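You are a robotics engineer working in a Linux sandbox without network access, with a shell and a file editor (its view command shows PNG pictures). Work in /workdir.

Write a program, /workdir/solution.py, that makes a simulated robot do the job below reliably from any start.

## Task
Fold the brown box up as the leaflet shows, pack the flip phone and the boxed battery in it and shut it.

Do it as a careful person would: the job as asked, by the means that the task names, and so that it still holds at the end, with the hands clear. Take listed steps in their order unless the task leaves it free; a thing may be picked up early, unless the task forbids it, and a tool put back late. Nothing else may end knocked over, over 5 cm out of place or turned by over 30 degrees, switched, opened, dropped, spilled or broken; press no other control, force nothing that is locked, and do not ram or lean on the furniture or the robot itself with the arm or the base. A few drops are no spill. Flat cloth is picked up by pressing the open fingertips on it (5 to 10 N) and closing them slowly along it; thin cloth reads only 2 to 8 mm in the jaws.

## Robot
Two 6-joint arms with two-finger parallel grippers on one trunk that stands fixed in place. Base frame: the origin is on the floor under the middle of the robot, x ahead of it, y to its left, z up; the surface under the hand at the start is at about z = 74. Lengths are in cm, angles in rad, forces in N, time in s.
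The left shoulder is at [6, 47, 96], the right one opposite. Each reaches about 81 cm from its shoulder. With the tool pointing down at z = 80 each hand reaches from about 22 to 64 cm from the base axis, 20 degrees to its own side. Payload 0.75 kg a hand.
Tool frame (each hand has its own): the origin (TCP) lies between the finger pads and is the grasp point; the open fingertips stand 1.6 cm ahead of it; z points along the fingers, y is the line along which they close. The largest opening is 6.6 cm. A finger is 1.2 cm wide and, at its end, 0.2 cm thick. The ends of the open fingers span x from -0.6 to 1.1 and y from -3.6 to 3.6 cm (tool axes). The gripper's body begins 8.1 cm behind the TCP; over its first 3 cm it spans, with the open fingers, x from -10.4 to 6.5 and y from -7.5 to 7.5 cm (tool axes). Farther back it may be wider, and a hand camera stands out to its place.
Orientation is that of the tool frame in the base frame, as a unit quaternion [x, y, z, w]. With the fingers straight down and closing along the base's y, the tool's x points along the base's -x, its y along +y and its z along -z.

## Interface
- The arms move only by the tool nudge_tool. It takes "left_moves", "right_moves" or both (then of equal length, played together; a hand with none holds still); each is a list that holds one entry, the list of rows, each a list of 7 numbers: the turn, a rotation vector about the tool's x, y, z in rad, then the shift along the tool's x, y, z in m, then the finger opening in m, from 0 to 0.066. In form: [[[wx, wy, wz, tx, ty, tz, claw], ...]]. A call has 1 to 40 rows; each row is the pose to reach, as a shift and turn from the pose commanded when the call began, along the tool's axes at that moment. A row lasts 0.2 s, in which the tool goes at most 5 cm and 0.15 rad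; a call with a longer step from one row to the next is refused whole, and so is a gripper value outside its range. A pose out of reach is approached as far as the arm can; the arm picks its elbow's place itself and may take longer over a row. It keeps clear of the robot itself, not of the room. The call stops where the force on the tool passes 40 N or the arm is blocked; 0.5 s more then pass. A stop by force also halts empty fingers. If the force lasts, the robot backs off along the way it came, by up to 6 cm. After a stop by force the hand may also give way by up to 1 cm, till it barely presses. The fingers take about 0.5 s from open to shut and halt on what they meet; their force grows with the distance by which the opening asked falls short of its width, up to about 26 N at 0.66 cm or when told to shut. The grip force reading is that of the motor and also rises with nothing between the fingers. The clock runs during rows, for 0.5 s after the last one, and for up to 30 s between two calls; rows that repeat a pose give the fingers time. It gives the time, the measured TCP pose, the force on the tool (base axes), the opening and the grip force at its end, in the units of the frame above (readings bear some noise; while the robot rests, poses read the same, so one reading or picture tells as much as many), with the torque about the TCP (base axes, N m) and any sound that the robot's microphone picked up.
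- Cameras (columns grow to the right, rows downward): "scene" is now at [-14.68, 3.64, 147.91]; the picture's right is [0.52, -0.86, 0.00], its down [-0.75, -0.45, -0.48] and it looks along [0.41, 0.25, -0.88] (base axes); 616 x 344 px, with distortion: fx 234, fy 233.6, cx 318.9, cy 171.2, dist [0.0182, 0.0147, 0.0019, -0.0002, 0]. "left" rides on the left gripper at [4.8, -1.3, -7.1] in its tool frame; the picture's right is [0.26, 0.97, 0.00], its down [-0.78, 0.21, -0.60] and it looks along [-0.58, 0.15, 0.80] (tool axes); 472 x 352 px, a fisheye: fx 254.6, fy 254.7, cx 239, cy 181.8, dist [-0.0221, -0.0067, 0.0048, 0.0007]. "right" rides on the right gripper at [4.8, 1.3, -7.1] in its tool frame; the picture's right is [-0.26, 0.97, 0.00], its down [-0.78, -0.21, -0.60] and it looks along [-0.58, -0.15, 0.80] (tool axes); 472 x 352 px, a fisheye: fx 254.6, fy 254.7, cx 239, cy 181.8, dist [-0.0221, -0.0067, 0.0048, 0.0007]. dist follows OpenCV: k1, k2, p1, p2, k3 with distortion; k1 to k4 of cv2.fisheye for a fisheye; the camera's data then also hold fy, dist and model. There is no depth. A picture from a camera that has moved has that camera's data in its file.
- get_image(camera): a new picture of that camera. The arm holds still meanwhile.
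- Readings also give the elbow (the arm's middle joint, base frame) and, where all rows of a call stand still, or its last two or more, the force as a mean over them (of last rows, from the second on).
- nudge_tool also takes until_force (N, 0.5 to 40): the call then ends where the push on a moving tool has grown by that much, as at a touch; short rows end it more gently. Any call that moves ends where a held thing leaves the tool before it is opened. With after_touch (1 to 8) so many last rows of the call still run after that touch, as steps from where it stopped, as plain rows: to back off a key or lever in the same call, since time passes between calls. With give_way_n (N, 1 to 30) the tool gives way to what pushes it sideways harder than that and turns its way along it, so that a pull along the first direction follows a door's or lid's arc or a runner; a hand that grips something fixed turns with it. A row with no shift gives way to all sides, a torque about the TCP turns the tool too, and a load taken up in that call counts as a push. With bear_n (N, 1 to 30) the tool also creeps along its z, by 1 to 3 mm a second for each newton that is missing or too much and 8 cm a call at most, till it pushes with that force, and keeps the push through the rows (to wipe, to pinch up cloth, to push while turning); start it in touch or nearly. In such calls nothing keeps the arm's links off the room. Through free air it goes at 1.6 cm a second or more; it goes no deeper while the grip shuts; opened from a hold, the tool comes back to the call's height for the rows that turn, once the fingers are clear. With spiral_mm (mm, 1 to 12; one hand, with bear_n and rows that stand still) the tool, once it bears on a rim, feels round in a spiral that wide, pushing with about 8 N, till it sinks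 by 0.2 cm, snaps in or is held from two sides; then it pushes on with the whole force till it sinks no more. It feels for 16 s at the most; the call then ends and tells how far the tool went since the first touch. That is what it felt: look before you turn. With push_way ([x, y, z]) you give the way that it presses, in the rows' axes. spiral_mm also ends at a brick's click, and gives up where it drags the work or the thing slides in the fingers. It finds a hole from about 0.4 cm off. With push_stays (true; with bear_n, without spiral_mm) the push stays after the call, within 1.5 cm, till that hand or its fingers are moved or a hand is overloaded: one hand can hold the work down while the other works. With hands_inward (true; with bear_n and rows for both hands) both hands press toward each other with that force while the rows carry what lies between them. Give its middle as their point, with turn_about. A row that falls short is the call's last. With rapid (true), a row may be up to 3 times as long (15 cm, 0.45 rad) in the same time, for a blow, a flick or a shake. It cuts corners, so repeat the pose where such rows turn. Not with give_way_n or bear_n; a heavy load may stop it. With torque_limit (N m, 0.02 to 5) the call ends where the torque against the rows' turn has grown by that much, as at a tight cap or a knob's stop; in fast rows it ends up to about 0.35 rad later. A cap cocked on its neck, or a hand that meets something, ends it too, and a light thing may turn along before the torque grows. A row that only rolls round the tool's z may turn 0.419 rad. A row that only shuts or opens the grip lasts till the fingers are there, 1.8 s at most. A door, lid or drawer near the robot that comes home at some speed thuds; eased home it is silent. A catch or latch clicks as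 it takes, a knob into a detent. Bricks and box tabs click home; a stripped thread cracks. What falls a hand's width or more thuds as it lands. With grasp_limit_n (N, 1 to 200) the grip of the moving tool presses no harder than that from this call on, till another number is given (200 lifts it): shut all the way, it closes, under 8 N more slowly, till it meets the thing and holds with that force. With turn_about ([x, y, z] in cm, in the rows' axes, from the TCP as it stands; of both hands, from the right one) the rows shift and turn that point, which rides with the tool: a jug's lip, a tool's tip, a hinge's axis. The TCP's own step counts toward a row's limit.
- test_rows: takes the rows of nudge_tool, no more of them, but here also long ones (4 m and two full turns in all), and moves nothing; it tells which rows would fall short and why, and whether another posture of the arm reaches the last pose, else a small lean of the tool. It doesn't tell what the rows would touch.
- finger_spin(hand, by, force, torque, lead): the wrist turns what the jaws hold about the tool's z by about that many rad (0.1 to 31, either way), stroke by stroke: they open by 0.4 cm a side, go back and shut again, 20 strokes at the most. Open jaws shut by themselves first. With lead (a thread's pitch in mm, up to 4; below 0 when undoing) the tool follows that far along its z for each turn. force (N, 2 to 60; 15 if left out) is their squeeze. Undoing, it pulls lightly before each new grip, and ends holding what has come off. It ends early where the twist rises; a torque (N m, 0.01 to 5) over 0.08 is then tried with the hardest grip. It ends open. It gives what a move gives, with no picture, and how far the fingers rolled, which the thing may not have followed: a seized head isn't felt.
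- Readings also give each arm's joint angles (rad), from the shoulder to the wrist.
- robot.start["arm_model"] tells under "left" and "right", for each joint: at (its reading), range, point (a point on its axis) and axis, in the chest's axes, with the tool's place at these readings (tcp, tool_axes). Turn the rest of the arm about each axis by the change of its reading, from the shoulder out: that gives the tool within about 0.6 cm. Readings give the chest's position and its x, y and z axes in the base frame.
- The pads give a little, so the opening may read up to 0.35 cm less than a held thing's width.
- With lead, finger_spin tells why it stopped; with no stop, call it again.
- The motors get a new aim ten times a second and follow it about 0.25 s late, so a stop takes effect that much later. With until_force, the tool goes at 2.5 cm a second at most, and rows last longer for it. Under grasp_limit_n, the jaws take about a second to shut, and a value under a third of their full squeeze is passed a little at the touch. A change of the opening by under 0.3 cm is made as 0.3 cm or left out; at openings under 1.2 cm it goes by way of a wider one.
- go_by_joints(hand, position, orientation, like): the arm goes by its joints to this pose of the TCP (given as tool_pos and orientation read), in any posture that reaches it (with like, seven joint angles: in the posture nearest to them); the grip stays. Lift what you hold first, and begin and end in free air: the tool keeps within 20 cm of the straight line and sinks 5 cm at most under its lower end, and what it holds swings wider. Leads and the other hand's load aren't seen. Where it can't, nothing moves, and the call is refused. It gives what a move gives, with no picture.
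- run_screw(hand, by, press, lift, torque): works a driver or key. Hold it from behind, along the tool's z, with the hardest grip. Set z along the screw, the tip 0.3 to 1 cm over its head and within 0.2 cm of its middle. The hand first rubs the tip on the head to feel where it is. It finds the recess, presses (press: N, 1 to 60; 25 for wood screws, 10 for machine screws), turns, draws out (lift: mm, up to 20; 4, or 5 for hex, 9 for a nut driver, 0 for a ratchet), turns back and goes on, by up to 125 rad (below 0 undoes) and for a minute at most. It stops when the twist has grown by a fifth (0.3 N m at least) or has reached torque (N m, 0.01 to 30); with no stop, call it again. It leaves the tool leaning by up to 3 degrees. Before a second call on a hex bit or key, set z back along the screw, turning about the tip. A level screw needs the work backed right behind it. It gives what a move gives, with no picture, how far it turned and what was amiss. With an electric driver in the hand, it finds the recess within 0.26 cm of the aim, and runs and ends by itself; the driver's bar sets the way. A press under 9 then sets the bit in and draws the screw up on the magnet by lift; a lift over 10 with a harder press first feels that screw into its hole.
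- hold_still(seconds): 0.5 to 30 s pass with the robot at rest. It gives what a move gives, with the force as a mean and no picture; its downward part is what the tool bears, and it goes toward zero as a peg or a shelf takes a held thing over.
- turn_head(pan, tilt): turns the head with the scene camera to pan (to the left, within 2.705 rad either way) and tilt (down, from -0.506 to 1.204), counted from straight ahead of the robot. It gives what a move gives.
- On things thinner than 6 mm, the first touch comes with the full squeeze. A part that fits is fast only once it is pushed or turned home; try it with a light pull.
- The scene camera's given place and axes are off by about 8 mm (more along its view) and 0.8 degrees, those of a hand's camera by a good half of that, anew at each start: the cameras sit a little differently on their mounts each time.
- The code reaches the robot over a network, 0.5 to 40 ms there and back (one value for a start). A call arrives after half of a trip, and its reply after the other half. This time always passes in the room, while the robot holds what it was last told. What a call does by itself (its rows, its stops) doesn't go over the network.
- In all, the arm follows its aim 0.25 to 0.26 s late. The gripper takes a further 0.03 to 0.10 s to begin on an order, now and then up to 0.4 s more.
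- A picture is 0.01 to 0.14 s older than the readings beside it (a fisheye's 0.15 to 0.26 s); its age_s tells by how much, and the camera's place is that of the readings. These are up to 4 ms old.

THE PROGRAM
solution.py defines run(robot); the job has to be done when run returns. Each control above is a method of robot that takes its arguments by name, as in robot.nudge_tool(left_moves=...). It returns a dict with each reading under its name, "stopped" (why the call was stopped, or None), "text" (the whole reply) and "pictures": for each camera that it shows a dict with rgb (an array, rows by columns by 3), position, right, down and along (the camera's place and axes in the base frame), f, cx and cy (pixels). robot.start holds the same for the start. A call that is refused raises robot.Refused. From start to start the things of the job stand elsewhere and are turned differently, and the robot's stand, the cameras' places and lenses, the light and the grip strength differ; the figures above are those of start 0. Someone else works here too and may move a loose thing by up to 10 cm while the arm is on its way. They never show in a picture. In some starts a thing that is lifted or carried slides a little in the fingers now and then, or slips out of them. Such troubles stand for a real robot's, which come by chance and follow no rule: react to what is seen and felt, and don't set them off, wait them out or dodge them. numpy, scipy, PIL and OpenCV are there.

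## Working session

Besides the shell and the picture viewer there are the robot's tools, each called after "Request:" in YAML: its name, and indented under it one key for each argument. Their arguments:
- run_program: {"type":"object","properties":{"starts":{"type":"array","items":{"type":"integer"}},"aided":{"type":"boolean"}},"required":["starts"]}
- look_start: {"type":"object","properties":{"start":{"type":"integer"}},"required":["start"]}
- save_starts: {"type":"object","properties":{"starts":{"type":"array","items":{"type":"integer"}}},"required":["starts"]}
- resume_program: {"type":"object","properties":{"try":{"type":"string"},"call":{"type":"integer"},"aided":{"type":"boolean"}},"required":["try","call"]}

Start 0 reads:
t: 0.0
left_tool_pos: [33.93, 37.36, 102.56]
left_orientation: [0.001, 1.0, 0.004, -0.009]
left_contact_force: [0.5, -0.1, -0.6]
left_ft_torque: [0.01, -0.01, -0.02]
left_gripper_width: 6.6
left_gripper_force: 0.0
left_joint angles: [0.333, -0.19, 0.0, 1.895, 0.0, 1.456, 0.33]
left_elbow: [6.2, 46.9, 126.61]
right_tool_pos: [28.6, 1.84, 94.11]
right_orientation: [-0.004, 1.0, -0.011, -0.005]
right_contact_force: [0.7, -0.3, 0.2]
right_ft_torque: [0.02, 0.02, -0.02]
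right_gripper_width: 6.6
right_gripper_force: 0.0
right_joint angles: [1.138, 0.723, 0.0, 0.866, 0.002, 1.58, 1.129]
right_elbow: [16.2, -25.01, 114.6]
chest position: [-0.0, -0.02, 95.99]
chest axes: [[1.0, 0.0, 0.0], [0.0, 1.0, 0.0], [0.0, 0.0, 1.0]]
head pan, tilt: [0.545, 1.068]
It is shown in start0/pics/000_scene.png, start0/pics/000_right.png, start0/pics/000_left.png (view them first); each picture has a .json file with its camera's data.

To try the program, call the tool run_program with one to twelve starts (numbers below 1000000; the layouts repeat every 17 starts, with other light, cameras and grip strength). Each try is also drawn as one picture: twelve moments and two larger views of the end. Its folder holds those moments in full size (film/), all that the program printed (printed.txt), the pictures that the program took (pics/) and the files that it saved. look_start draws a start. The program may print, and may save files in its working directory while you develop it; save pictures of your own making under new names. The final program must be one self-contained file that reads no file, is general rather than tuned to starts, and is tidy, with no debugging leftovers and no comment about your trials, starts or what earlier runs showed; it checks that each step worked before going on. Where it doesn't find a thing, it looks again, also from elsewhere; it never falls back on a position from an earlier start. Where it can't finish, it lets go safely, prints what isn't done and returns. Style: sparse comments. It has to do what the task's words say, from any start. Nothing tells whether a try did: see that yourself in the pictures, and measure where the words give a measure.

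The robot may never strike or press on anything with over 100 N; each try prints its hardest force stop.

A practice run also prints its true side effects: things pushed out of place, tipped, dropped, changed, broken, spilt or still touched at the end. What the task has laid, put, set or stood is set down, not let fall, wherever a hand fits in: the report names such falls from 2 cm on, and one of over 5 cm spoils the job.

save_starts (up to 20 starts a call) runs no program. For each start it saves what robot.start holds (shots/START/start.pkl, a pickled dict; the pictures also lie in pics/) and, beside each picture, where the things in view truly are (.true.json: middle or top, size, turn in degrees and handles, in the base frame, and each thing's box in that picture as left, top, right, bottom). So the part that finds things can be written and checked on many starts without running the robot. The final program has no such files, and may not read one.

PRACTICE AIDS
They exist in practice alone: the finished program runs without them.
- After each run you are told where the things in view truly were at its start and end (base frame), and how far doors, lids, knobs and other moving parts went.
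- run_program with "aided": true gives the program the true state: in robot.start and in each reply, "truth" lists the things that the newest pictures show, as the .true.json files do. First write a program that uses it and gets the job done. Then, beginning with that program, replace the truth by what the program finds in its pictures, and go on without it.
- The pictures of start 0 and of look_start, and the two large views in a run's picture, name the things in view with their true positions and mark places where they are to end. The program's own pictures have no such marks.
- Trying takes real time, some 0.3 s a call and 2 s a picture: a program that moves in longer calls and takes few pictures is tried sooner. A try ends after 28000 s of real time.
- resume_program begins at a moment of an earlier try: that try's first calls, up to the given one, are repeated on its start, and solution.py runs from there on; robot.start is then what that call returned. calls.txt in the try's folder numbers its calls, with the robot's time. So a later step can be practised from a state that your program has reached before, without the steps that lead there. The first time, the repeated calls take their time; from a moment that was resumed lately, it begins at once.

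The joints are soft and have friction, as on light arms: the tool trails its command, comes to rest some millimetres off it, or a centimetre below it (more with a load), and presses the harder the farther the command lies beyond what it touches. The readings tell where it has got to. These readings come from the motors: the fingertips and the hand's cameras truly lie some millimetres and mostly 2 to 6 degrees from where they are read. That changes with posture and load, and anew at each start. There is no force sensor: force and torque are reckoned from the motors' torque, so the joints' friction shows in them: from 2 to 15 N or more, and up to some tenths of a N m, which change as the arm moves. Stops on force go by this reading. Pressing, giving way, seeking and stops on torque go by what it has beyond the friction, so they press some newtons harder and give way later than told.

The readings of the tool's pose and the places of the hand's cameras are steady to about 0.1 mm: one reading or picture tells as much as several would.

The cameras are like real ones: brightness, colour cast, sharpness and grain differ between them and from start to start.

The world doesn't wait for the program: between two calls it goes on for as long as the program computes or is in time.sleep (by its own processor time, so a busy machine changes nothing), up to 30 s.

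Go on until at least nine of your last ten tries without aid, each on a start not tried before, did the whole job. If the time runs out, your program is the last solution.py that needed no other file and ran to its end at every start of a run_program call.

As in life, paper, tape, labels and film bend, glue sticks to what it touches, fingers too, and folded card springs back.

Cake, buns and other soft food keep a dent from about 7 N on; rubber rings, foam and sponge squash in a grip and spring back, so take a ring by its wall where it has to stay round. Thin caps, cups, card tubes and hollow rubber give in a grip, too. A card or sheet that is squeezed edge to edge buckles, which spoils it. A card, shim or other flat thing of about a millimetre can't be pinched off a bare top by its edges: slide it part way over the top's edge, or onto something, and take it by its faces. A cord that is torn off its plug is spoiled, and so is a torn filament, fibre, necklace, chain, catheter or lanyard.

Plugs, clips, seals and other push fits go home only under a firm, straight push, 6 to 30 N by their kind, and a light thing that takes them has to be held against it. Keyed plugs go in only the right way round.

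```bash
cd /workdir; ls -laR . | head -50; cat start0/pics/*.json; nproc; free -g; python3 -c "import cv2, scipy, numpy, sys; print(cv2.__version__, scipy.__version__, numpy.__version__, sys.version)"
```

```text
.:
total 16
drwxr-xr-x  4 agent agent 4096 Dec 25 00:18 .
drwxr-xr-x 22 root  root  4096 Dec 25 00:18 ..
drwxr-xr-x  2 agent agent 4096 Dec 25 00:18 pics
drwxr-xr-x  3 agent agent 4096 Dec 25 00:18 start0

./pics:
total 8
drwxr-xr-x 2 agent agent 4096 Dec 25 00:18 .
drwxr-xr-x 4 agent agent 4096 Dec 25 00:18 ..

./start0:
total 12
drwxr-xr-x 3 agent agent 4096 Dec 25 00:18 .
drwxr-xr-x 4 agent agent 4096 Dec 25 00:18 ..
drwxr-xr-x 2 agent agent 4096 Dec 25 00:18 pics

./start0/pics:
total 852
drwxr-xr-x 2 agent agent   4096 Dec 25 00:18 .
drwxr-xr-x 3 agent agent   4096 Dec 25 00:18 ..
-rw-r--r-- 1 agent agent    273 Jan  1  1970 000_left.json
-rw-r--r-- 1 agent agent 265935 Jan  1  1970 000_left.png
-rw-r--r-- 1 agent agent    272 Jan  1  1970 000_right.json
-rw-r--r-- 1 agent agent 288646 Jan  1  1970 000_right.png
-rw-r--r-- 1 agent agent    271 Jan  1  1970 000_scene.json
-rw-r--r-- 1 agent agent 294285 Jan  1  1970 000_scene.png
{"position": [29.21, 35.99, 109.74], "right": [-0.2558, 0.9667, 0.0092], "down": [0.7857, 0.2024, 0.5846], "along": [0.5633, 0.1567, -0.8112], "f": 254.6, "cx": 239.0, "cy": 181.8, "fy": 254.7, "dist": [-0.0221, -0.0067, 0.0048, 0.0007], "model": "fisheye", "age_s": 0.184}{"position": [23.86, 3.18, 101.25], "right": [0.2459, 0.969, -0.0256], "down": [0.7839, -0.1833, 0.5932], "along": [0.5701, -0.166, -0.8046], "f": 254.6, "cx": 239.0, "cy": 181.8, "fy": 254.7, "dist": [-0.0221, -0.0067, 0.0048, 0.0007], "model": "fisheye", "age_s": 0.209}{"position": [-14.68, 3.64, 147.91], "right": [0.5183, -0.8552, 0.0], "down": [-0.7492, -0.4541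, -0.4822], "along": [0.4124, 0.25, -0.876], "f": 234.0, "cx": 318.9, "cy": 171.2, "fy": 233.6, "dist": [0.0182, 0.0147, 0.0019, -0.0002, 0], "model": "radial", "age_s": 0.043}2
               total        used        free      shared  buff/cache   available
Mem:               3           0           3           0           0           3
Swap:              0           0           0
4.12.0 1.16.1 2.3.5 3.13.15 (main, Aug  5 2026, 12:25:43) [GCC 15.3.0]
```

View /workdir/start0/pics/000_scene.png

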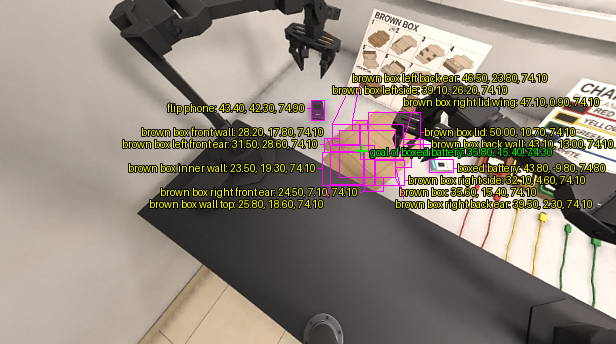

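View /workdir/start0/pics/000_right.png

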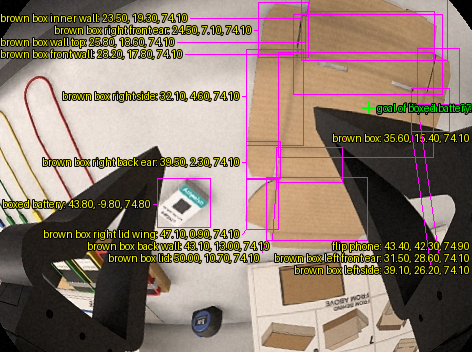

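View /workdir/start0/pics/000_left.png

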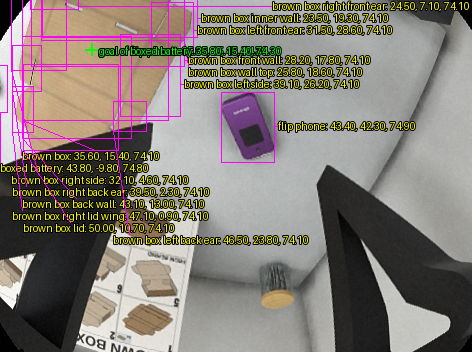

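Request:
save_starts:
  starts: [0,1,2,3,4,5,6,7,8,9,10,11,12,13,14,15,16]

```text
shots/0: start.pkl, pics/000_scene.true.json, pics/000_right.true.json, pics/000_left.true.json
shots/1: start.pkl, pics/000_scene.true.json, pics/000_right.true.json, pics/000_left.true.json
shots/2: start.pkl, pics/000_scene.true.json, pics/000_right.true.json, pics/000_left.true.json
shots/3: start.pkl, pics/000_scene.true.json, pics/000_right.true.json, pics/000_left.true.json
shots/4: start.pkl, pics/000_scene.true.json, pics/000_right.true.json, pics/000_left.true.json
shots/5: start.pkl, pics/000_scene.true.json, pics/000_right.true.json, pics/000_left.true.json
shots/6: start.pkl, pics/000_scene.true.json, pics/000_right.true.json, pics/000_left.true.json
shots/7: start.pkl, pics/000_scene.true.json, pics/000_right.true.json, pics/000_left.true.json
shots/8: start.pkl, pics/000_scene.true.json, pics/000_right.true.json, pics/000_left.true.json
shots/9: start.pkl, pics/000_scene.true.json, pics/000_right.true.json, pics/000_left.true.json
shots/10: start.pkl, pics/000_scene.true.json, pics/000_right.true.json, pics/000_left.true.json
shots/11: start.pkl, pics/000_scene.true.json, pics/000_right.true.json, pics/000_left.true.json
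shots/12: start.pkl, pics/000_scene.true.json, pics/000_right.true.json, pics/000_left.true.json
shots/13: start.pkl, pics/000_scene.true.json, pics/000_right.true.json, pics/000_left.true.json
shots/14: start.pkl, pics/000_scene.true.json, pics/000_right.true.json, pics/000_left.true.json
shots/15: start.pkl, pics/000_scene.true.json, pics/000_right.true.json, pics/000_left.true.json
shots/16: start.pkl, pics/000_scene.true.json, pics/000_right.true.json, pics/000_left.true.json
```

```bash
cd /workdir; ls shots/0 shots/0/pics; python3 -m json.tool shots/0/pics/000_scene.true.json | tr -d ' \n' | sed 's/{"name/\n{"name/g'; echo; python3 -c "
import pickle
s=pickle.load(open('shots/0/start.pkl','rb'))
for k,v in s.items():
    if k=='pictures':
        for c,p in v.items(): print(c,{a:(b if a!='rgb' else b.shape) for a,b in p.items()})
    else: print(k,':',v)
"
```

```text
shots/0:
pics
start.pkl

shots/0/pics:
000_left.json
000_left.png
000_left.true.json
000_right.json
000_right.png
000_right.true.json
000_scene.json
000_scene.png
000_scene.true.json
{"time_s":0.0,"things":[
{"name":"brownbox","centre":[35.6,15.4,74.1],"size":[18.3,11.3,0.3],"yaw":-108.0,"tilt":0,"foot_top_z":[74.0,74.3],"box":[339,130,395,177]},
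{"name":"flipphone","centre":[43.4,42.3,74.9],"size":[10.2,5.1,1.8],"yaw":-143.0,"tilt":0,"foot_top_z":[74.0,75.8],"box":[311,100,324,120]},
{"name":"brownboxinside","top":[35.8,15.4,74.3],"size":[15.6,7.6],"yaw":-108.0},
{"name":"boxedbattery","centre":[43.8,-9.8,74.8],"size":[4.2,7.0,1.6],"yaw":30.0,"tilt":0,"foot_top_z":[74.0,75.6],"box":[429,159,453,172]},
{"name":"brownboxrightside","centre":[32.1,4.6,74.1],"moves":"turns","axis":[-0.95,0.31,0.0],"pivot":[32.8,6.7,74.1],"now":0.0,"shut_open":[90.0,0.0],"box":[375,160,404,185]},
{"name":"brownboxrightfrontear","centre":[24.5,7.1,74.1],"handles":[[22.6,8.2,74.1]],"moves":"turns","axis":[0.31,0.95,0.0],"pivot":[27.0,6.2,74.1],"now":-0.0,"shut_open":[90.0,0.0],"box":[364,177,383,191]},
{"name":"brownboxrightbackear","centre":[39.5,2.3,74.1],"handles":[[41.4,2.1,74.1]],"moves":"turns","axis":[-0.31,-0.95,0.0],"pivot":[37.2,2.9,74.1],"now":0.0,"shut_open":[90.0,0.0],"box":[395,153,411,167]},
{"name":"brownboxfrontwall","centre":[28.2,17.8,74.1],"moves":"turns","axis":[0.31,0.95,0.0],"pivot":[30.2,17.2,74.1],"now":-0.0,"shut_open":[90.0,0.0],"box":[330,145,374,185]},
{"name":"brownboxwalltop","centre":[25.8,18.6,74.1],"moves":"turns","axis":[0.31,0.95,0.0],"pivot":[26.1,18.5,74.1],"now":-0.0,"shut_open":[90.0,0.0],"box":[330,151,364,184]},
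{"name":"brownboxinnerwall","centre":[23.5,19.3,74.1],"handles":[[22.2,19.8,74.1]],"moves":"turns","axis":[0.31,0.95,0.0],"pivot":[25.5,18.7,74.1],"now":-0.0,"shut_open":[90.0,0.0],"box":[322,152,363,185]},
{"name":"brownboxbackwall","centre":[43.1,13.0,74.1],"moves":"turns","axis":[-0.31,-0.95,0.0],"pivot":[41.0,13.7,74.1],"now":-0.0,"shut_open":[90.0,0.0],"box":[360,124,403,159]},
{"name":"brownboxrightlidwing","centre":[47.1,0.9,74.1],"handles":[[47.6,-0.5,74.1]],"moves":"turns","axis":[-0.95,0.31,0.0],"pivot":[47.3,2.5,74.1],"now":0.0,"shut_open":[90.0,0.0],"box":[403,139,423,153]},
{"name":"brownboxleftfrontear","centre":[31.5,28.6,74.1],"handles":[[29.2,28.4,74.1]],"moves":"turns","axis":[0.31,0.95,0.0],"pivot":[34.1,27.9,74.1],"now":-0.0,"shut_open":[90.0,0.0],"box":[324,138,339,152]},
{"name":"brownboxlid","centre":[50.0,10.7,74.1],"moves":"turns","axis":[-0.31,-0.95,0.0],"pivot":[45.1,12.3,74.1],"now":-0.0,"shut_open":[90.0,0.0],"box":[368,112,420,152]},
{"name":"brownboxleftside","centre":[39.1,26.2,74.1],"moves":"turns","axis":[0.95,-0.31,0.0],"pivot":[38.4,24.1,74.1],"now":0.0,"shut_open":[90.0,0.0],"box":[332,124,359,144]},
{"name":"brownboxleftbackear","centre":[46.5,23.8,74.1],"handles":[[47.9,22.4,74.1]],"moves":"turns","axis":[-0.31,-0.95,0.0],"pivot":[44.2,24.6,74.1],"now":0.0,"shut_open":[90.0,0.0],"box":[352,120,367,130]}]}
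stopped : None
text : t: 0.0
left_tool_pos: [33.93, 37.36, 102.56]
left_orientation: [0.001, 1.0, 0.004, -0.009]
left_contact_force: [0.5, -0.1, -0.6]
left_ft_torque: [0.01, -0.01, -0.02]
left_gripper_width: 6.6
left_gripper_force: 0.0
left_joint angles: [0.333, -0.19, 0.0, 1.895, 0.0, 1.456, 0.33]
left_elbow: [6.2, 46.9, 126.61]
right_tool_pos: [28.6, 1.84, 94.11]
right_orientation: [-0.004, 1.0, -0.011, -0.005]
right_contact_force: [0.7, -0.3, 0.2]
right_ft_torque: [0.02, 0.02, -0.02]
right_gripper_width: 6.6
right_gripper_force: 0.0
right_joint angles: [1.138, 0.723, 0.0, 0.866, 0.002, 1.58, 1.129]
right_elbow: [16.2, -25.01, 114.6]
chest position: [-0.0, -0.02, 95.99]
chest axes: [[1.0, 0.0, 0.0], [0.0, 1.0, 0.0], [0.0, 0.0, 1.0]]
head pan, tilt: [0.545, 1.068]
t : 0.0
left_tool_pos : [33.93, 37.36, 102.56]
left_orientation : [0.001, 1.0, 0.004, -0.009]
left_contact_force : [0.5, -0.1, -0.6]
left_ft_torque : [0.01, -0.01, -0.02]
left_gripper_width : 6.6
left_gripper_force : 0.0
left_joint angles : [0.333, -0.19, 0.0, 1.895, 0.0, 1.456, 0.33]
left_elbow : [6.2, 46.9, 126.61]
right_tool_pos : [28.6, 1.84, 94.11]
right_orientation : [-0.004, 1.0, -0.011, -0.005]
right_contact_force : [0.7, -0.3, 0.2]
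right_ft_torque : [0.02, 0.02, -0.02]
right_gripper_width : 6.6
right_gripper_force : 0.0
right_joint angles : [1.138, 0.723, 0.0, 0.866, 0.002, 1.58, 1.129]
right_elbow : [16.2, -25.01, 114.6]
chest position : [-0.0, -0.02, 95.99]
chest axes : [[1.0, 0.0, 0.0], [0.0, 1.0, 0.0], [0.0, 0.0, 1.0]]
head pan, tilt : [0.545, 1.068]
scene {'position': array([-14.68,   3.64, 147.91]), 'right': array([ 0.5183, -0.8552,  0.    ]), 'down': array([-0.7492, -0.4541, -0.4822]), 'along': array([ 0.4124,  0.25  , -0.876 ]), 'f': 234.0, 'cx': 318.9, 'cy': 171.2, 'fy': 233.6, 'dist': array([ 0.0182,  0.0147,  0.0019, -0.0002,  0.    ]), 'model': 'radial', 'age_s': 0.043, 'rgb': (344, 616, 3)}
right {'position': array([ 23.86,   3.18, 101.25]), 'right': array([ 0.2459,  0.969 , -0.0256]), 'down': array([ 0.7839, -0.1833,  0.5932]), 'along': array([ 0.5701, -0.166 , -0.8046]), 'f': 254.6, 'cx': 239.0, 'cy': 181.8, 'fy': 254.7, 'dist': array([-0.0221, -0.0067,  0.0048,  0.0007]), 'model': 'fisheye', 'age_s': 0.209, 'rgb': (352, 472, 3)}
left {'position': array([ 29.21,  35.99, 109.74]), 'right': array([-0.2558,  0.9667,  0.0092]), 'down': array([0.7857, 0.2024, 0.5846]), 'along': array([ 0.5633,  0.1567, -0.8112]), 'f': 254.6, 'cx': 239.0, 'cy': 181.8, 'fy': 254.7, 'dist': array([-0.0221, -0.0067,  0.0048,  0.0007]), 'model': 'fisheye', 'age_s': 0.184, 'rgb': (352, 472, 3)}
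arm_model : {'left': {'at': [0.33301, -0.18954, 0.0, 1.89525, -0.00035, 1.45526, 0.32987], 'range': [[-3.05433, 3.05433], [-1.81514, 1.22173], [0.0, 0.0], [0.03491, 3.10669], [-3.05433, 3.05433], [-1.8326, 2.19911], [-3.05433, 3.05433]], 'point': [[6.0, 47.0, -4.8], [6.0, 47.0, 0.0], [6.0, 47.0, 0.0], [6.19, 46.94, 30.58], [24.92, 40.46, 27.89], [34.28, 37.22, 26.55], [34.09, 37.29, 16.08]], 'axis': [[0.0, 0.0, -1.0], [0.3269, 0.9451, 0.0], [0.0, 0.0, 0.0], [0.3269, 0.9451, 0.0], [-0.9365, 0.3239, 0.1345], [0.327, 0.945, 0.0003], [0.0181, -0.0066, 0.9998]], 'slides': [False, False, False, False, False, False, False], 'tcp': [33.92, 37.35, 6.58], 'tool_axes': [[-0.9998, 0.0023, 0.0174], [0.0024, 1.0, 0.0066], [-0.0174, 0.0066, -0.9998]]}, 'right': {'at': [1.13726, 0.72204, 0.0, 0.86533, 0.00105, 1.57917, 1.12836], 'range': [[-3.05433, 3.05433], [-1.81514, 1.22173], [0.0, 0.0], [0.03491, 3.10669], [-3.05433, 3.05433], [-1.8326, 2.19911], [-3.05433, 3.05433]], 'point': [[6.0, -47.0, -4.81], [6.0, -47.0, 0.0], [6.0, -47.0, 0.0], [16.21, -24.95, 18.58], [24.61, -6.8, 18.24], [28.81, 2.27, 18.08], [28.69, 2.04, 7.61]], 'axis': [[0.0, 0.0, 1.0], [-0.9075, 0.42, 0.0], [0.0, 0.0, 0.0], [-0.9075, 0.42, 0.0], [0.42, 0.9074, -0.0166], [-0.9075, 0.4201, 0.001], [-0.0114, -0.0223, -0.9997]], 'slides': [False, False, False, False, False, False, False], 'tcp': [28.59, 1.83, -1.89], 'tool_axes': [[-0.9999, -0.008, 0.0108], [-0.0082, 0.9997, -0.0222], [-0.0106, -0.0223, -0.9997]]}}
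```

```bash
cd /workdir; python3 -c "
import cv2, numpy as np
for c in ['scene','right','left']:
    im=cv2.imread(f'shots/0/pics/000_{c}.png')
    cv2.imwrite(f'/tmp/v_{c}.png',cv2.resize(im,None,fx=2.5 if c=='scene' else 3,fy=2.5 if c=='scene' else 3,interpolation=cv2.INTER_CUBIC))
"
python3 - <<'E'
import json,pickle
for s in range(17):
    T={}
    for c in ['scene','left','right']:
        for t in json.load(open(f'/workdir/shots/{s}/pics/000_{c}.true.json'))['things']: T[t['name']]=t
    S=pickle.load(open(f'/workdir/shots/{s}/start.pkl','rb'))
    print(s,[(n,T[n]['centre'],T[n]['size'],T[n]['yaw']) for n in T if 'size' in T[n] and 'centre' in T[n]], S['left_tool_pos'],S['right_tool_pos'],S['head pan, tilt'], len(T))
E
```

```text
0 [('brown box', [35.6, 15.4, 74.1], [18.3, 11.3, 0.3], -108.0), ('flip phone', [43.4, 42.3, 74.9], [10.2, 5.1, 1.8], -143.0), ('boxed battery', [43.8, -9.8, 74.8], [4.2, 7.0, 1.6], 30.0)] [33.93, 37.36, 102.56] [28.6, 1.84, 94.11] [0.545, 1.068] 16
1 [('brown box', [37.2, 15.3, 74.1], [18.3, 11.3, 0.3], -103.0), ('flip phone', [48.8, 40.7, 74.9], [10.2, 5.1, 1.8], 165.0), ('boxed battery', [45.6, -14.4, 74.8], [4.2, 7.0, 1.6], -53.0)] [34.94, 27.27, 99.82] [34.86, -4.29, 96.36] [-0.115, 0.775] 16
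2 [('brown box', [34.9, 9.5, 74.1], [18.3, 11.3, 0.3], -78.0), ('flip phone', [29.2, 36.7, 74.9], [10.2, 5.1, 1.8], -63.0), ('boxed battery', [47.9, -9.3, 74.8], [4.2, 7.0, 1.6], 177.0)] [45.38, 37.19, 96.98] [34.94, -3.61, 97.37] [0.466, 1.054] 16
3 [('brown box', [36.3, 21.3, 74.1], [18.3, 11.3, 0.3], -108.0), ('flip phone', [39.7, 38.2, 74.9], [10.2, 5.1, 1.8], -33.0), ('boxed battery', [38.4, -2.6, 74.8], [4.2, 7.0, 1.6], 7.0)] [36.8, 47.22, 103.4] [28.16, 5.22, 94.07] [0.119, 0.876] 16
4 [('brown box', [37.0, 12.4, 74.1], [18.3, 11.3, 0.3], -102.0), ('flip phone', [55.0, 41.3, 74.9], [10.2, 5.1, 1.8], -96.0), ('boxed battery', [54.9, -14.8, 74.8], [4.2, 7.0, 1.6], 162.0)] [39.79, 34.93, 101.79] [28.74, -1.43, 106.22] [0.3, 0.74] 16
5 [('brown box', [38.0, 19.9, 74.1], [18.3, 11.3, 0.3], -100.0), ('flip phone', [53.2, 40.4, 74.9], [10.2, 5.1, 1.8], 172.0), ('boxed battery', [46.7, -6.5, 74.8], [4.2, 7.0, 1.6], -51.0)] [40.43, 38.06, 105.68] [28.74, -1.57, 105.43] [0.087, 1.009] 16
6 [('brown box', [37.3, 15.5, 74.1], [18.3, 11.3, 0.3], -87.0), ('flip phone', [42.1, 42.7, 74.9], [10.2, 5.1, 1.8], -9.0), ('boxed battery', [35.1, -5.7, 74.8], [4.2, 7.0, 1.6], -18.0)] [33.27, 43.77, 99.39] [28.69, 0.45, 104.9] [0.483, 1.052] 16
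7 [('brown box', [31.3, 20.6, 74.1], [18.3, 11.3, 0.3], -63.0), ('flip phone', [31.4, 53.1, 74.9], [10.2, 5.1, 1.8], 47.0), ('boxed battery', [30.8, -14.8, 74.8], [4.2, 7.0, 1.6], 161.0)] [29.77, 41.81, 102.94] [28.52, 2.17, 94.15] [0.195, 1.082] 16
8 [('brown box', [34.4, 15.3, 74.1], [18.3, 11.3, 0.3], -57.0), ('flip phone', [45.1, 47.9, 74.9], [10.2, 5.1, 1.8], -76.0), ('boxed battery', [45.2, -8.8, 74.8], [4.2, 7.0, 1.6], -80.0)] [41.9, 37.79, 98.69] [28.6, 1.37, 98.04] [0.265, 1.101] 16
9 [('brown box', [37.4, 13.7, 74.1], [18.3, 11.3, 0.3], -103.0), ('flip phone', [49.8, 35.9, 74.9], [10.2, 5.1, 1.8], -149.0), ('boxed battery', [41.2, -11.1, 74.8], [4.2, 7.0, 1.6], 177.0)] [38.08, 30.81, 106.25] [28.77, 0.38, 105.25] [0.066, 0.932] 16
10 [('brown box', [41.8, 18.7, 74.1], [18.3, 11.3, 0.3], -104.0), ('flip phone', [53.5, 40.0, 74.9], [10.2, 5.1, 1.8], 122.0), ('boxed battery', [49.8, -14.0, 74.8], [4.2, 7.0, 1.6], 146.0), ('yellow large plug', [47.2, -46.9, 74.4], [1.7, 0.9, 3.3], -90.0), ('yellow small plug', [47.1, -40.5, 74.4], [1.3, 0.8, 2.8], -90.0), ('red large plug', [47.2, -34.1, 74.4], [1.7, 0.9, 3.3], -90.0), ('red small plug', [47.1, -27.7, 74.4], [1.3, 0.8, 2.8], -90.0)] [41.42, 41.08, 106.1] [39.12, -61.15, 93.4] [0.473, 0.756] 16
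11 [('brown box', [32.4, 19.1, 74.1], [18.3, 11.3, 0.3], -87.0), ('flip phone', [45.8, 41.0, 74.9], [10.2, 5.1, 1.8], -152.0), ('boxed battery', [39.5, -3.8, 74.8], [4.2, 7.0, 1.6], -12.0)] [27.94, 40.42, 106.14] [28.63, 1.24, 98.58] [0.616, 0.75] 16
12 [('brown box', [35.8, 17.0, 74.1], [18.3, 11.3, 0.3], -102.0), ('flip phone', [50.1, 40.5, 74.9], [10.2, 5.1, 1.8], 49.0), ('boxed battery', [50.8, -13.0, 74.8], [4.2, 7.0, 1.6], 104.0)] [34.3, 31.68, 100.33] [28.71, -1.55, 105.82] [-0.089, 0.979] 16
13 [('brown box', [35.3, 12.7, 74.1], [18.3, 11.3, 0.3], -79.0), ('flip phone', [44.7, 41.4, 74.9], [10.2, 5.1, 1.8], -177.0), ('boxed battery', [42.2, -5.8, 74.8], [4.2, 7.0, 1.6], 121.0), ('yellow large plug', [42.1, -41.9, 74.4], [1.7, 0.9, 3.3], -90.0), ('yellow small plug', [42.1, -35.5, 74.4], [1.3, 0.8, 2.8], -90.0), ('red large plug', [42.1, -29.1, 74.4], [1.7, 0.9, 3.3], -90.0)] [32.59, 26.25, 107.3] [39.46, -60.34, 93.19] [0.23, 1.051] 16
14 [('brown box', [37.2, 8.6, 74.1], [18.3, 11.3, 0.3], -82.0), ('flip phone', [30.8, 37.3, 74.9], [10.2, 5.1, 1.8], -78.0), ('boxed battery', [53.7, -10.7, 74.8], [4.2, 7.0, 1.6], 57.0), ('yellow large plug', [42.1, -46.9, 74.4], [1.7, 0.9, 3.3], -90.0), ('yellow small plug', [42.1, -40.5, 74.4], [1.3, 0.8, 2.8], -90.0), ('red large plug', [42.1, -34.1, 74.4], [1.7, 0.9, 3.3], -90.0), ('charging chart', [75.5, -56.5, 84.7], [40.0, 15.8, 21.3], -90.0), ('red small plug', [42.1, -27.7, 74.4], [1.3, 0.8, 2.8], -90.0)] [37.4, 35.72, 105.02] [37.99, -63.55, 93.55] [0.546, 0.866] 16
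15 [('brown box', [35.6, 18.3, 74.1], [18.3, 11.3, 0.3], -85.0), ('flip phone', [42.5, 40.0, 74.9], [10.2, 5.1, 1.8], -86.0), ('boxed battery', [30.3, -14.0, 74.8], [4.2, 7.0, 1.6], -48.0)] [44.29, 40.04, 97.89] [28.63, 0.59, 94.12] [0.211, 1.075] 16
16 [('brown box', [35.9, 12.7, 74.1], [18.3, 11.3, 0.3], -54.0), ('flip phone', [35.9, 46.1, 74.9], [10.2, 5.1, 1.8], 133.0), ('boxed battery', [29.8, -9.7, 74.8], [4.2, 7.0, 1.6], -44.0)] [30.11, 38.47, 103.0] [35.05, 0.52, 96.8] [0.002, 0.855] 16
```

View /tmp/v_scene.png

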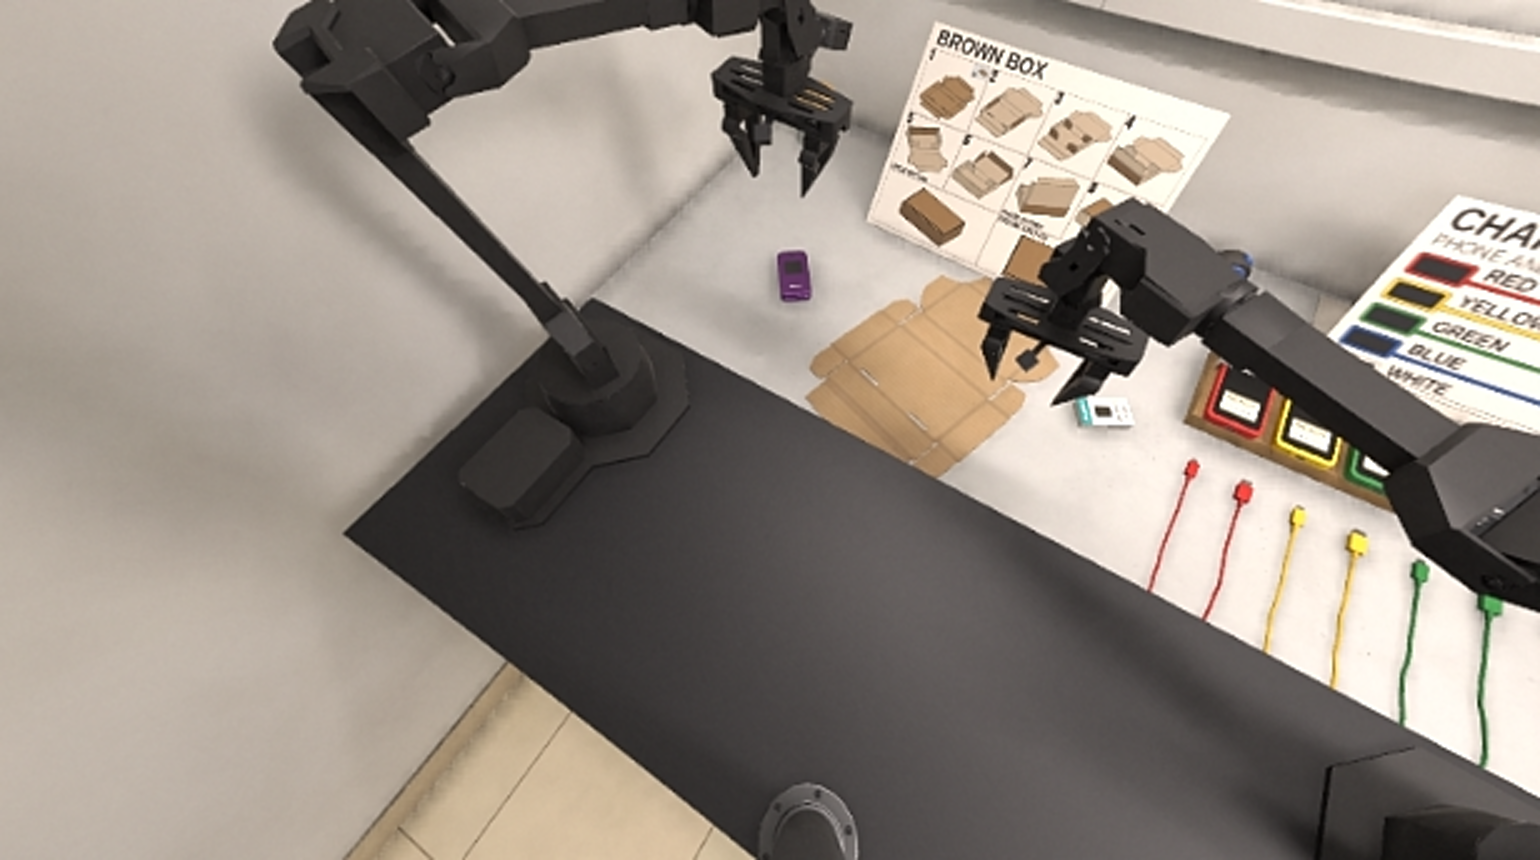

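View /tmp/v_right.png

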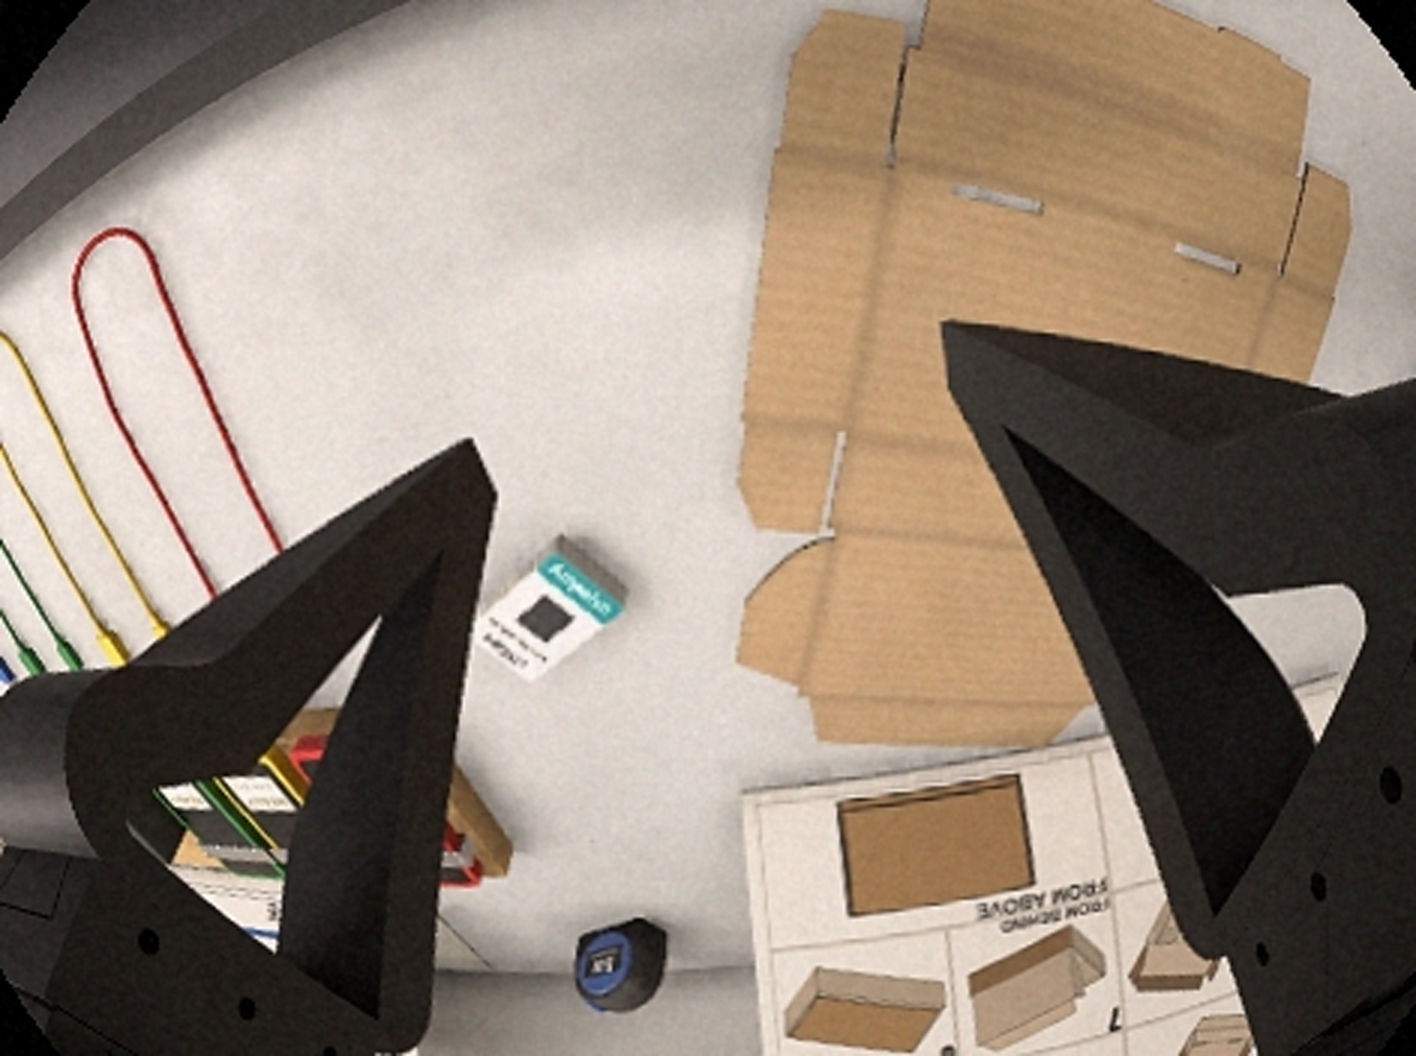

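```bash
cd /workdir; python3 -c "
import cv2, numpy as np
ims=[cv2.imread(f'shots/{s}/pics/000_scene.png') for s in range(17)]
print([i.shape for i in ims])
ims=[cv2.resize(i,(616,344)) for i in ims]
for k,i in enumerate(ims): cv2.putText(i,str(k),(5,330),0,1,(0,0,255),2)
ims.append(ims[0]*0)
cv2.imwrite('/tmp/a.png',np.vstack([np.hstack(ims[r*3:r*3+3]) for r in range(3)]))
cv2.imwrite('/tmp/b.png',np.vstack([np.hstack(ims[r*3:r*3+3]) for r in range(3,6)]))
"
```

```text
[(344, 616, 3), (344, 616, 3), (344, 616, 3), (344, 616, 3), (344, 616, 3), (344, 616, 3), (344, 616, 3), (344, 616, 3), (344, 616, 3), (344, 616, 3), (344, 616, 3), (344, 616, 3), (344, 616, 3), (344, 616, 3), (344, 616, 3), (344, 616, 3), (344, 616, 3)]
```

View /tmp/a.png

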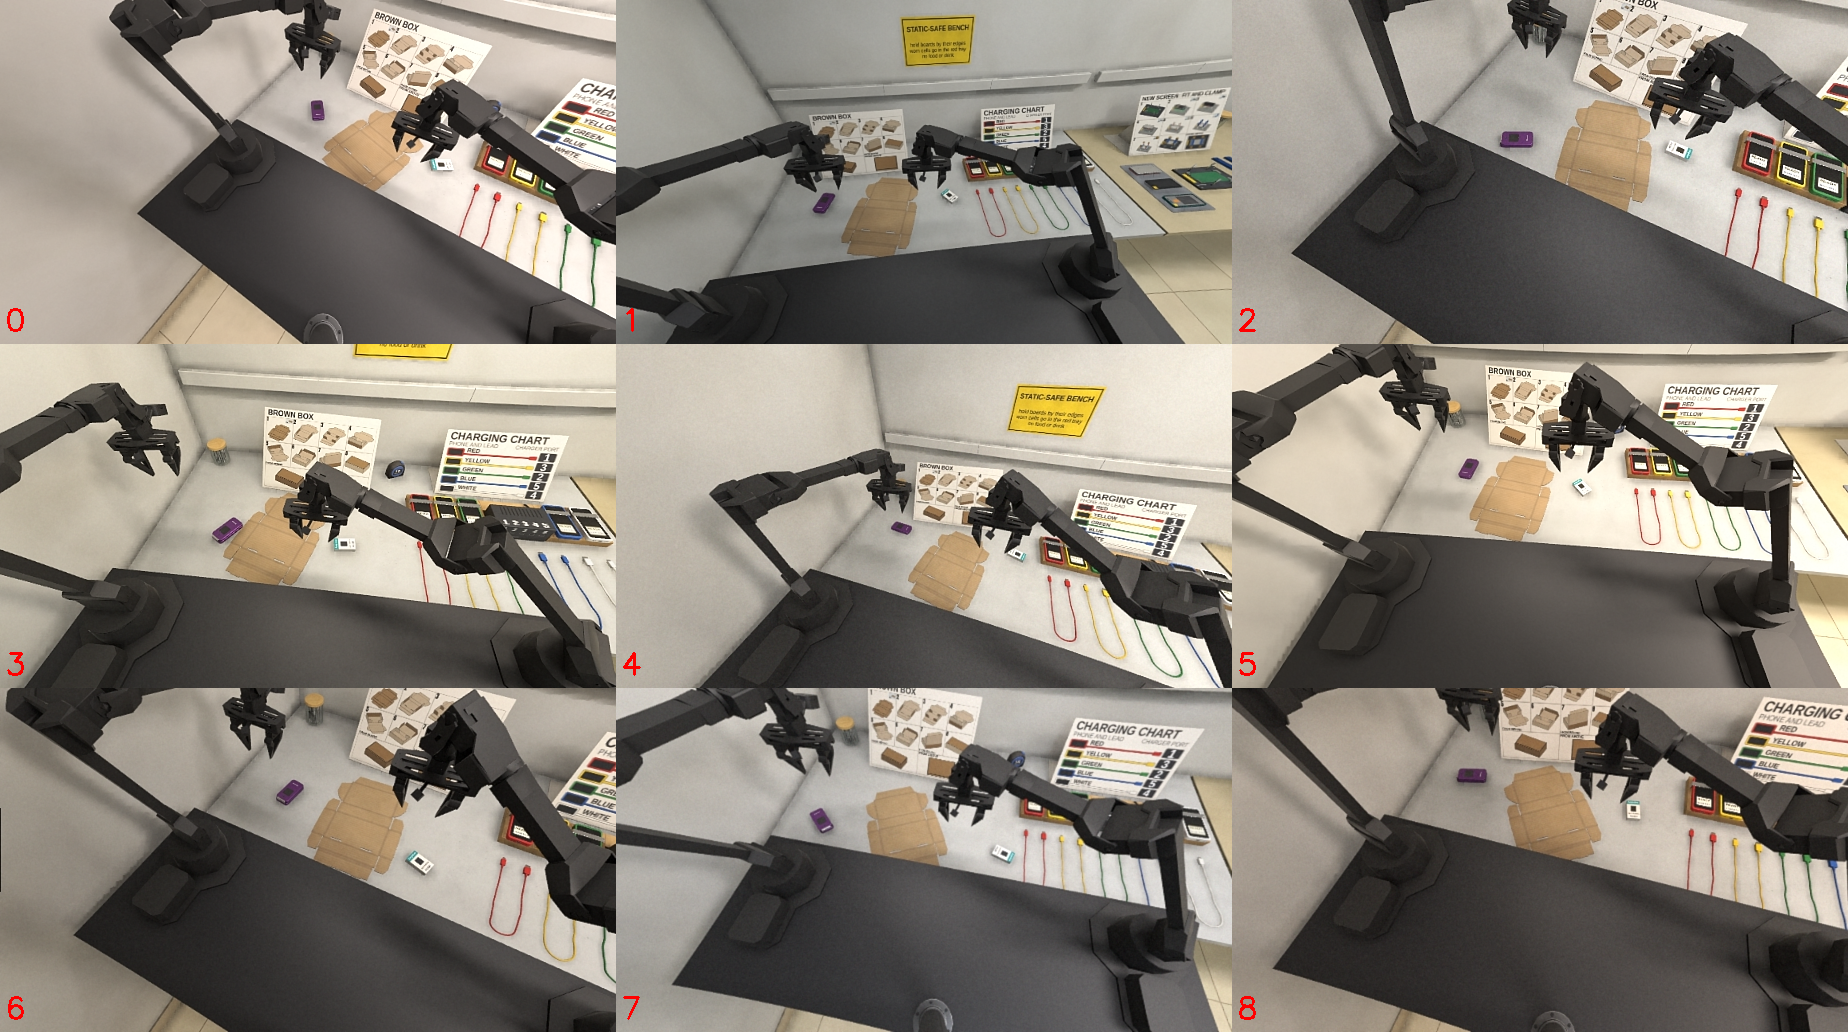

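View /tmp/b.png

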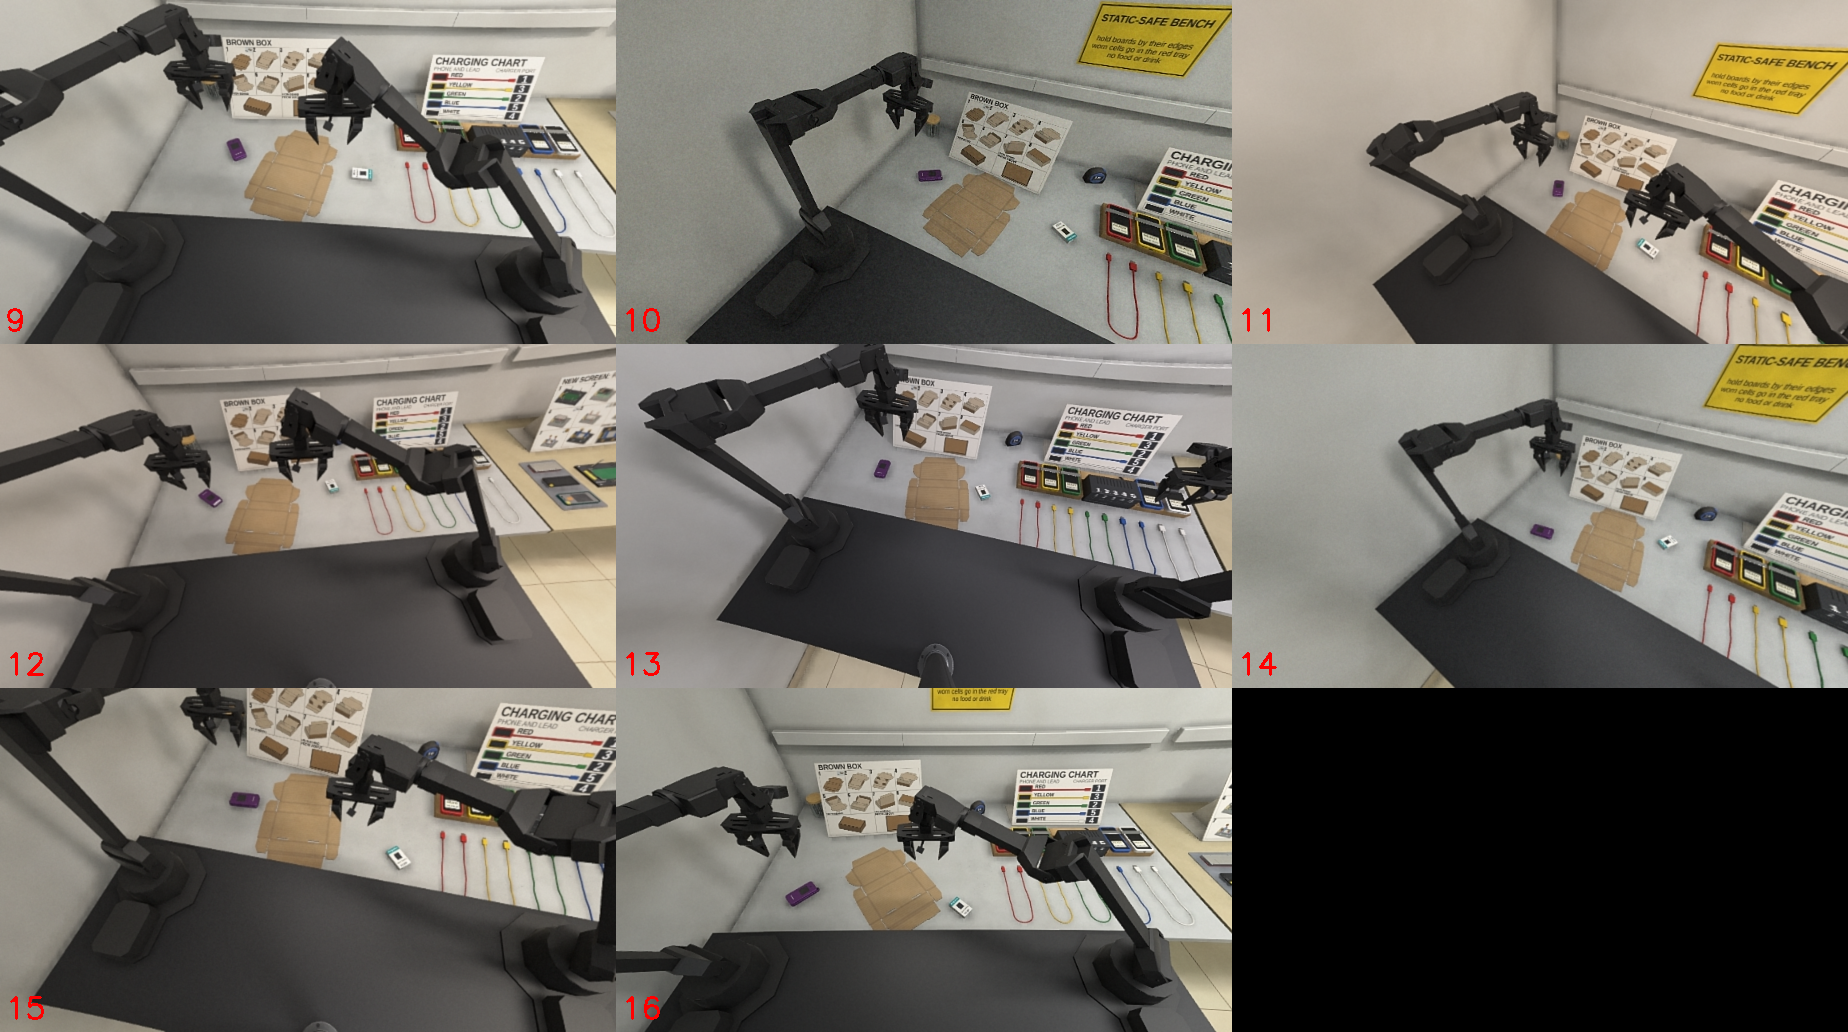

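```bash
mkdir -p /workdir/dev; cd /workdir; cat > solution.py <<'E'
import numpy as np, cv2, json
from scipy.spatial.transform import Rotation as Rot

def frame(z, y):
    z=np.array(z,float); z/=np.linalg.norm(z)
    y=np.array(y,float); y-=z*(y@z); y/=np.linalg.norm(y)
    return np.column_stack([np.cross(y,z),y,z])

class Arm:
    def __init__(s,robot,side):
        s.r=robot; s.side=side
        s.p=np.array(robot.start[side+'_tool_pos']); s.R=Rot.from_quat(robot.start[side+'_orientation']).as_matrix(); s.g=6.6
    def go(s,p,R=None,g=None,v=3.0,**kw):
        R=s.R if R is None else R; g=s.g if g is None else g
        d=s.R.T@(np.array(p)-s.p); w=Rot.from_matrix(s.R.T@R).as_rotvec()
        n=int(max(1,np.ceil(np.linalg.norm(d)/v),np.ceil(np.linalg.norm(w)/0.12)))
        rows=[[*(w*k/n),*(d*k/n/100),g/100] for k in range(1,n+1)]
        rep=s.r.nudge_tool(**{s.side+'_moves':[[list(map(float,r)) for r in rows]]},**kw)
        s.p=np.array(p,float); s.R=R; s.g=g
        m=np.array(rep[s.side+'_tool_pos']); Rm=Rot.from_quat(rep[s.side+'_orientation']).as_matrix()
        print('go',s.side,np.round(p,2),'err',np.round(m-s.p,2),np.round(np.degrees(Rot.from_matrix(Rm@R.T).as_rotvec()),1),rep['stopped'],rep[s.side+'_contact_force'],list(rep['pictures']))
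        return rep

def run(robot):
    L=Arm(robot,'left'); R=Arm(robot,'right')
    print([a for a in dir(robot)])
    rep=R.go([30,-25,100])
    print(rep['text']); print(rep.keys())
    print(json.dumps(rep.get('truth'))[:300])
    # camera upright, looking forward-down
    for p,z in [([42,22,98],[1,-0.2,-1.2]),([50,24,92],[1,-0.2,-1.4]),([50,14,92],[1,-0.3,-1.4])]:
        L.go(p,frame(z,[0.2,1,0]))
        rep=robot.get_image(camera='left')
    print(rep['text'])
    L.go([38,16,96],frame([0,0,-1],[0,1,0]))
    robot.get_image(camera='left')
    L.go([38,16,100],frame([-0.5,0,-1],[0,1,0]))
    robot.get_image(camera='left')
    robot.turn_head(pan=0.25,tilt=0.9)
    L.go([30,45,100],frame([0,0,-1],[0,1,0]))
    rep=robot.get_image(camera='scene')
    print(json.dumps(rep.get('truth')))
E
```

```text
(no output)
```

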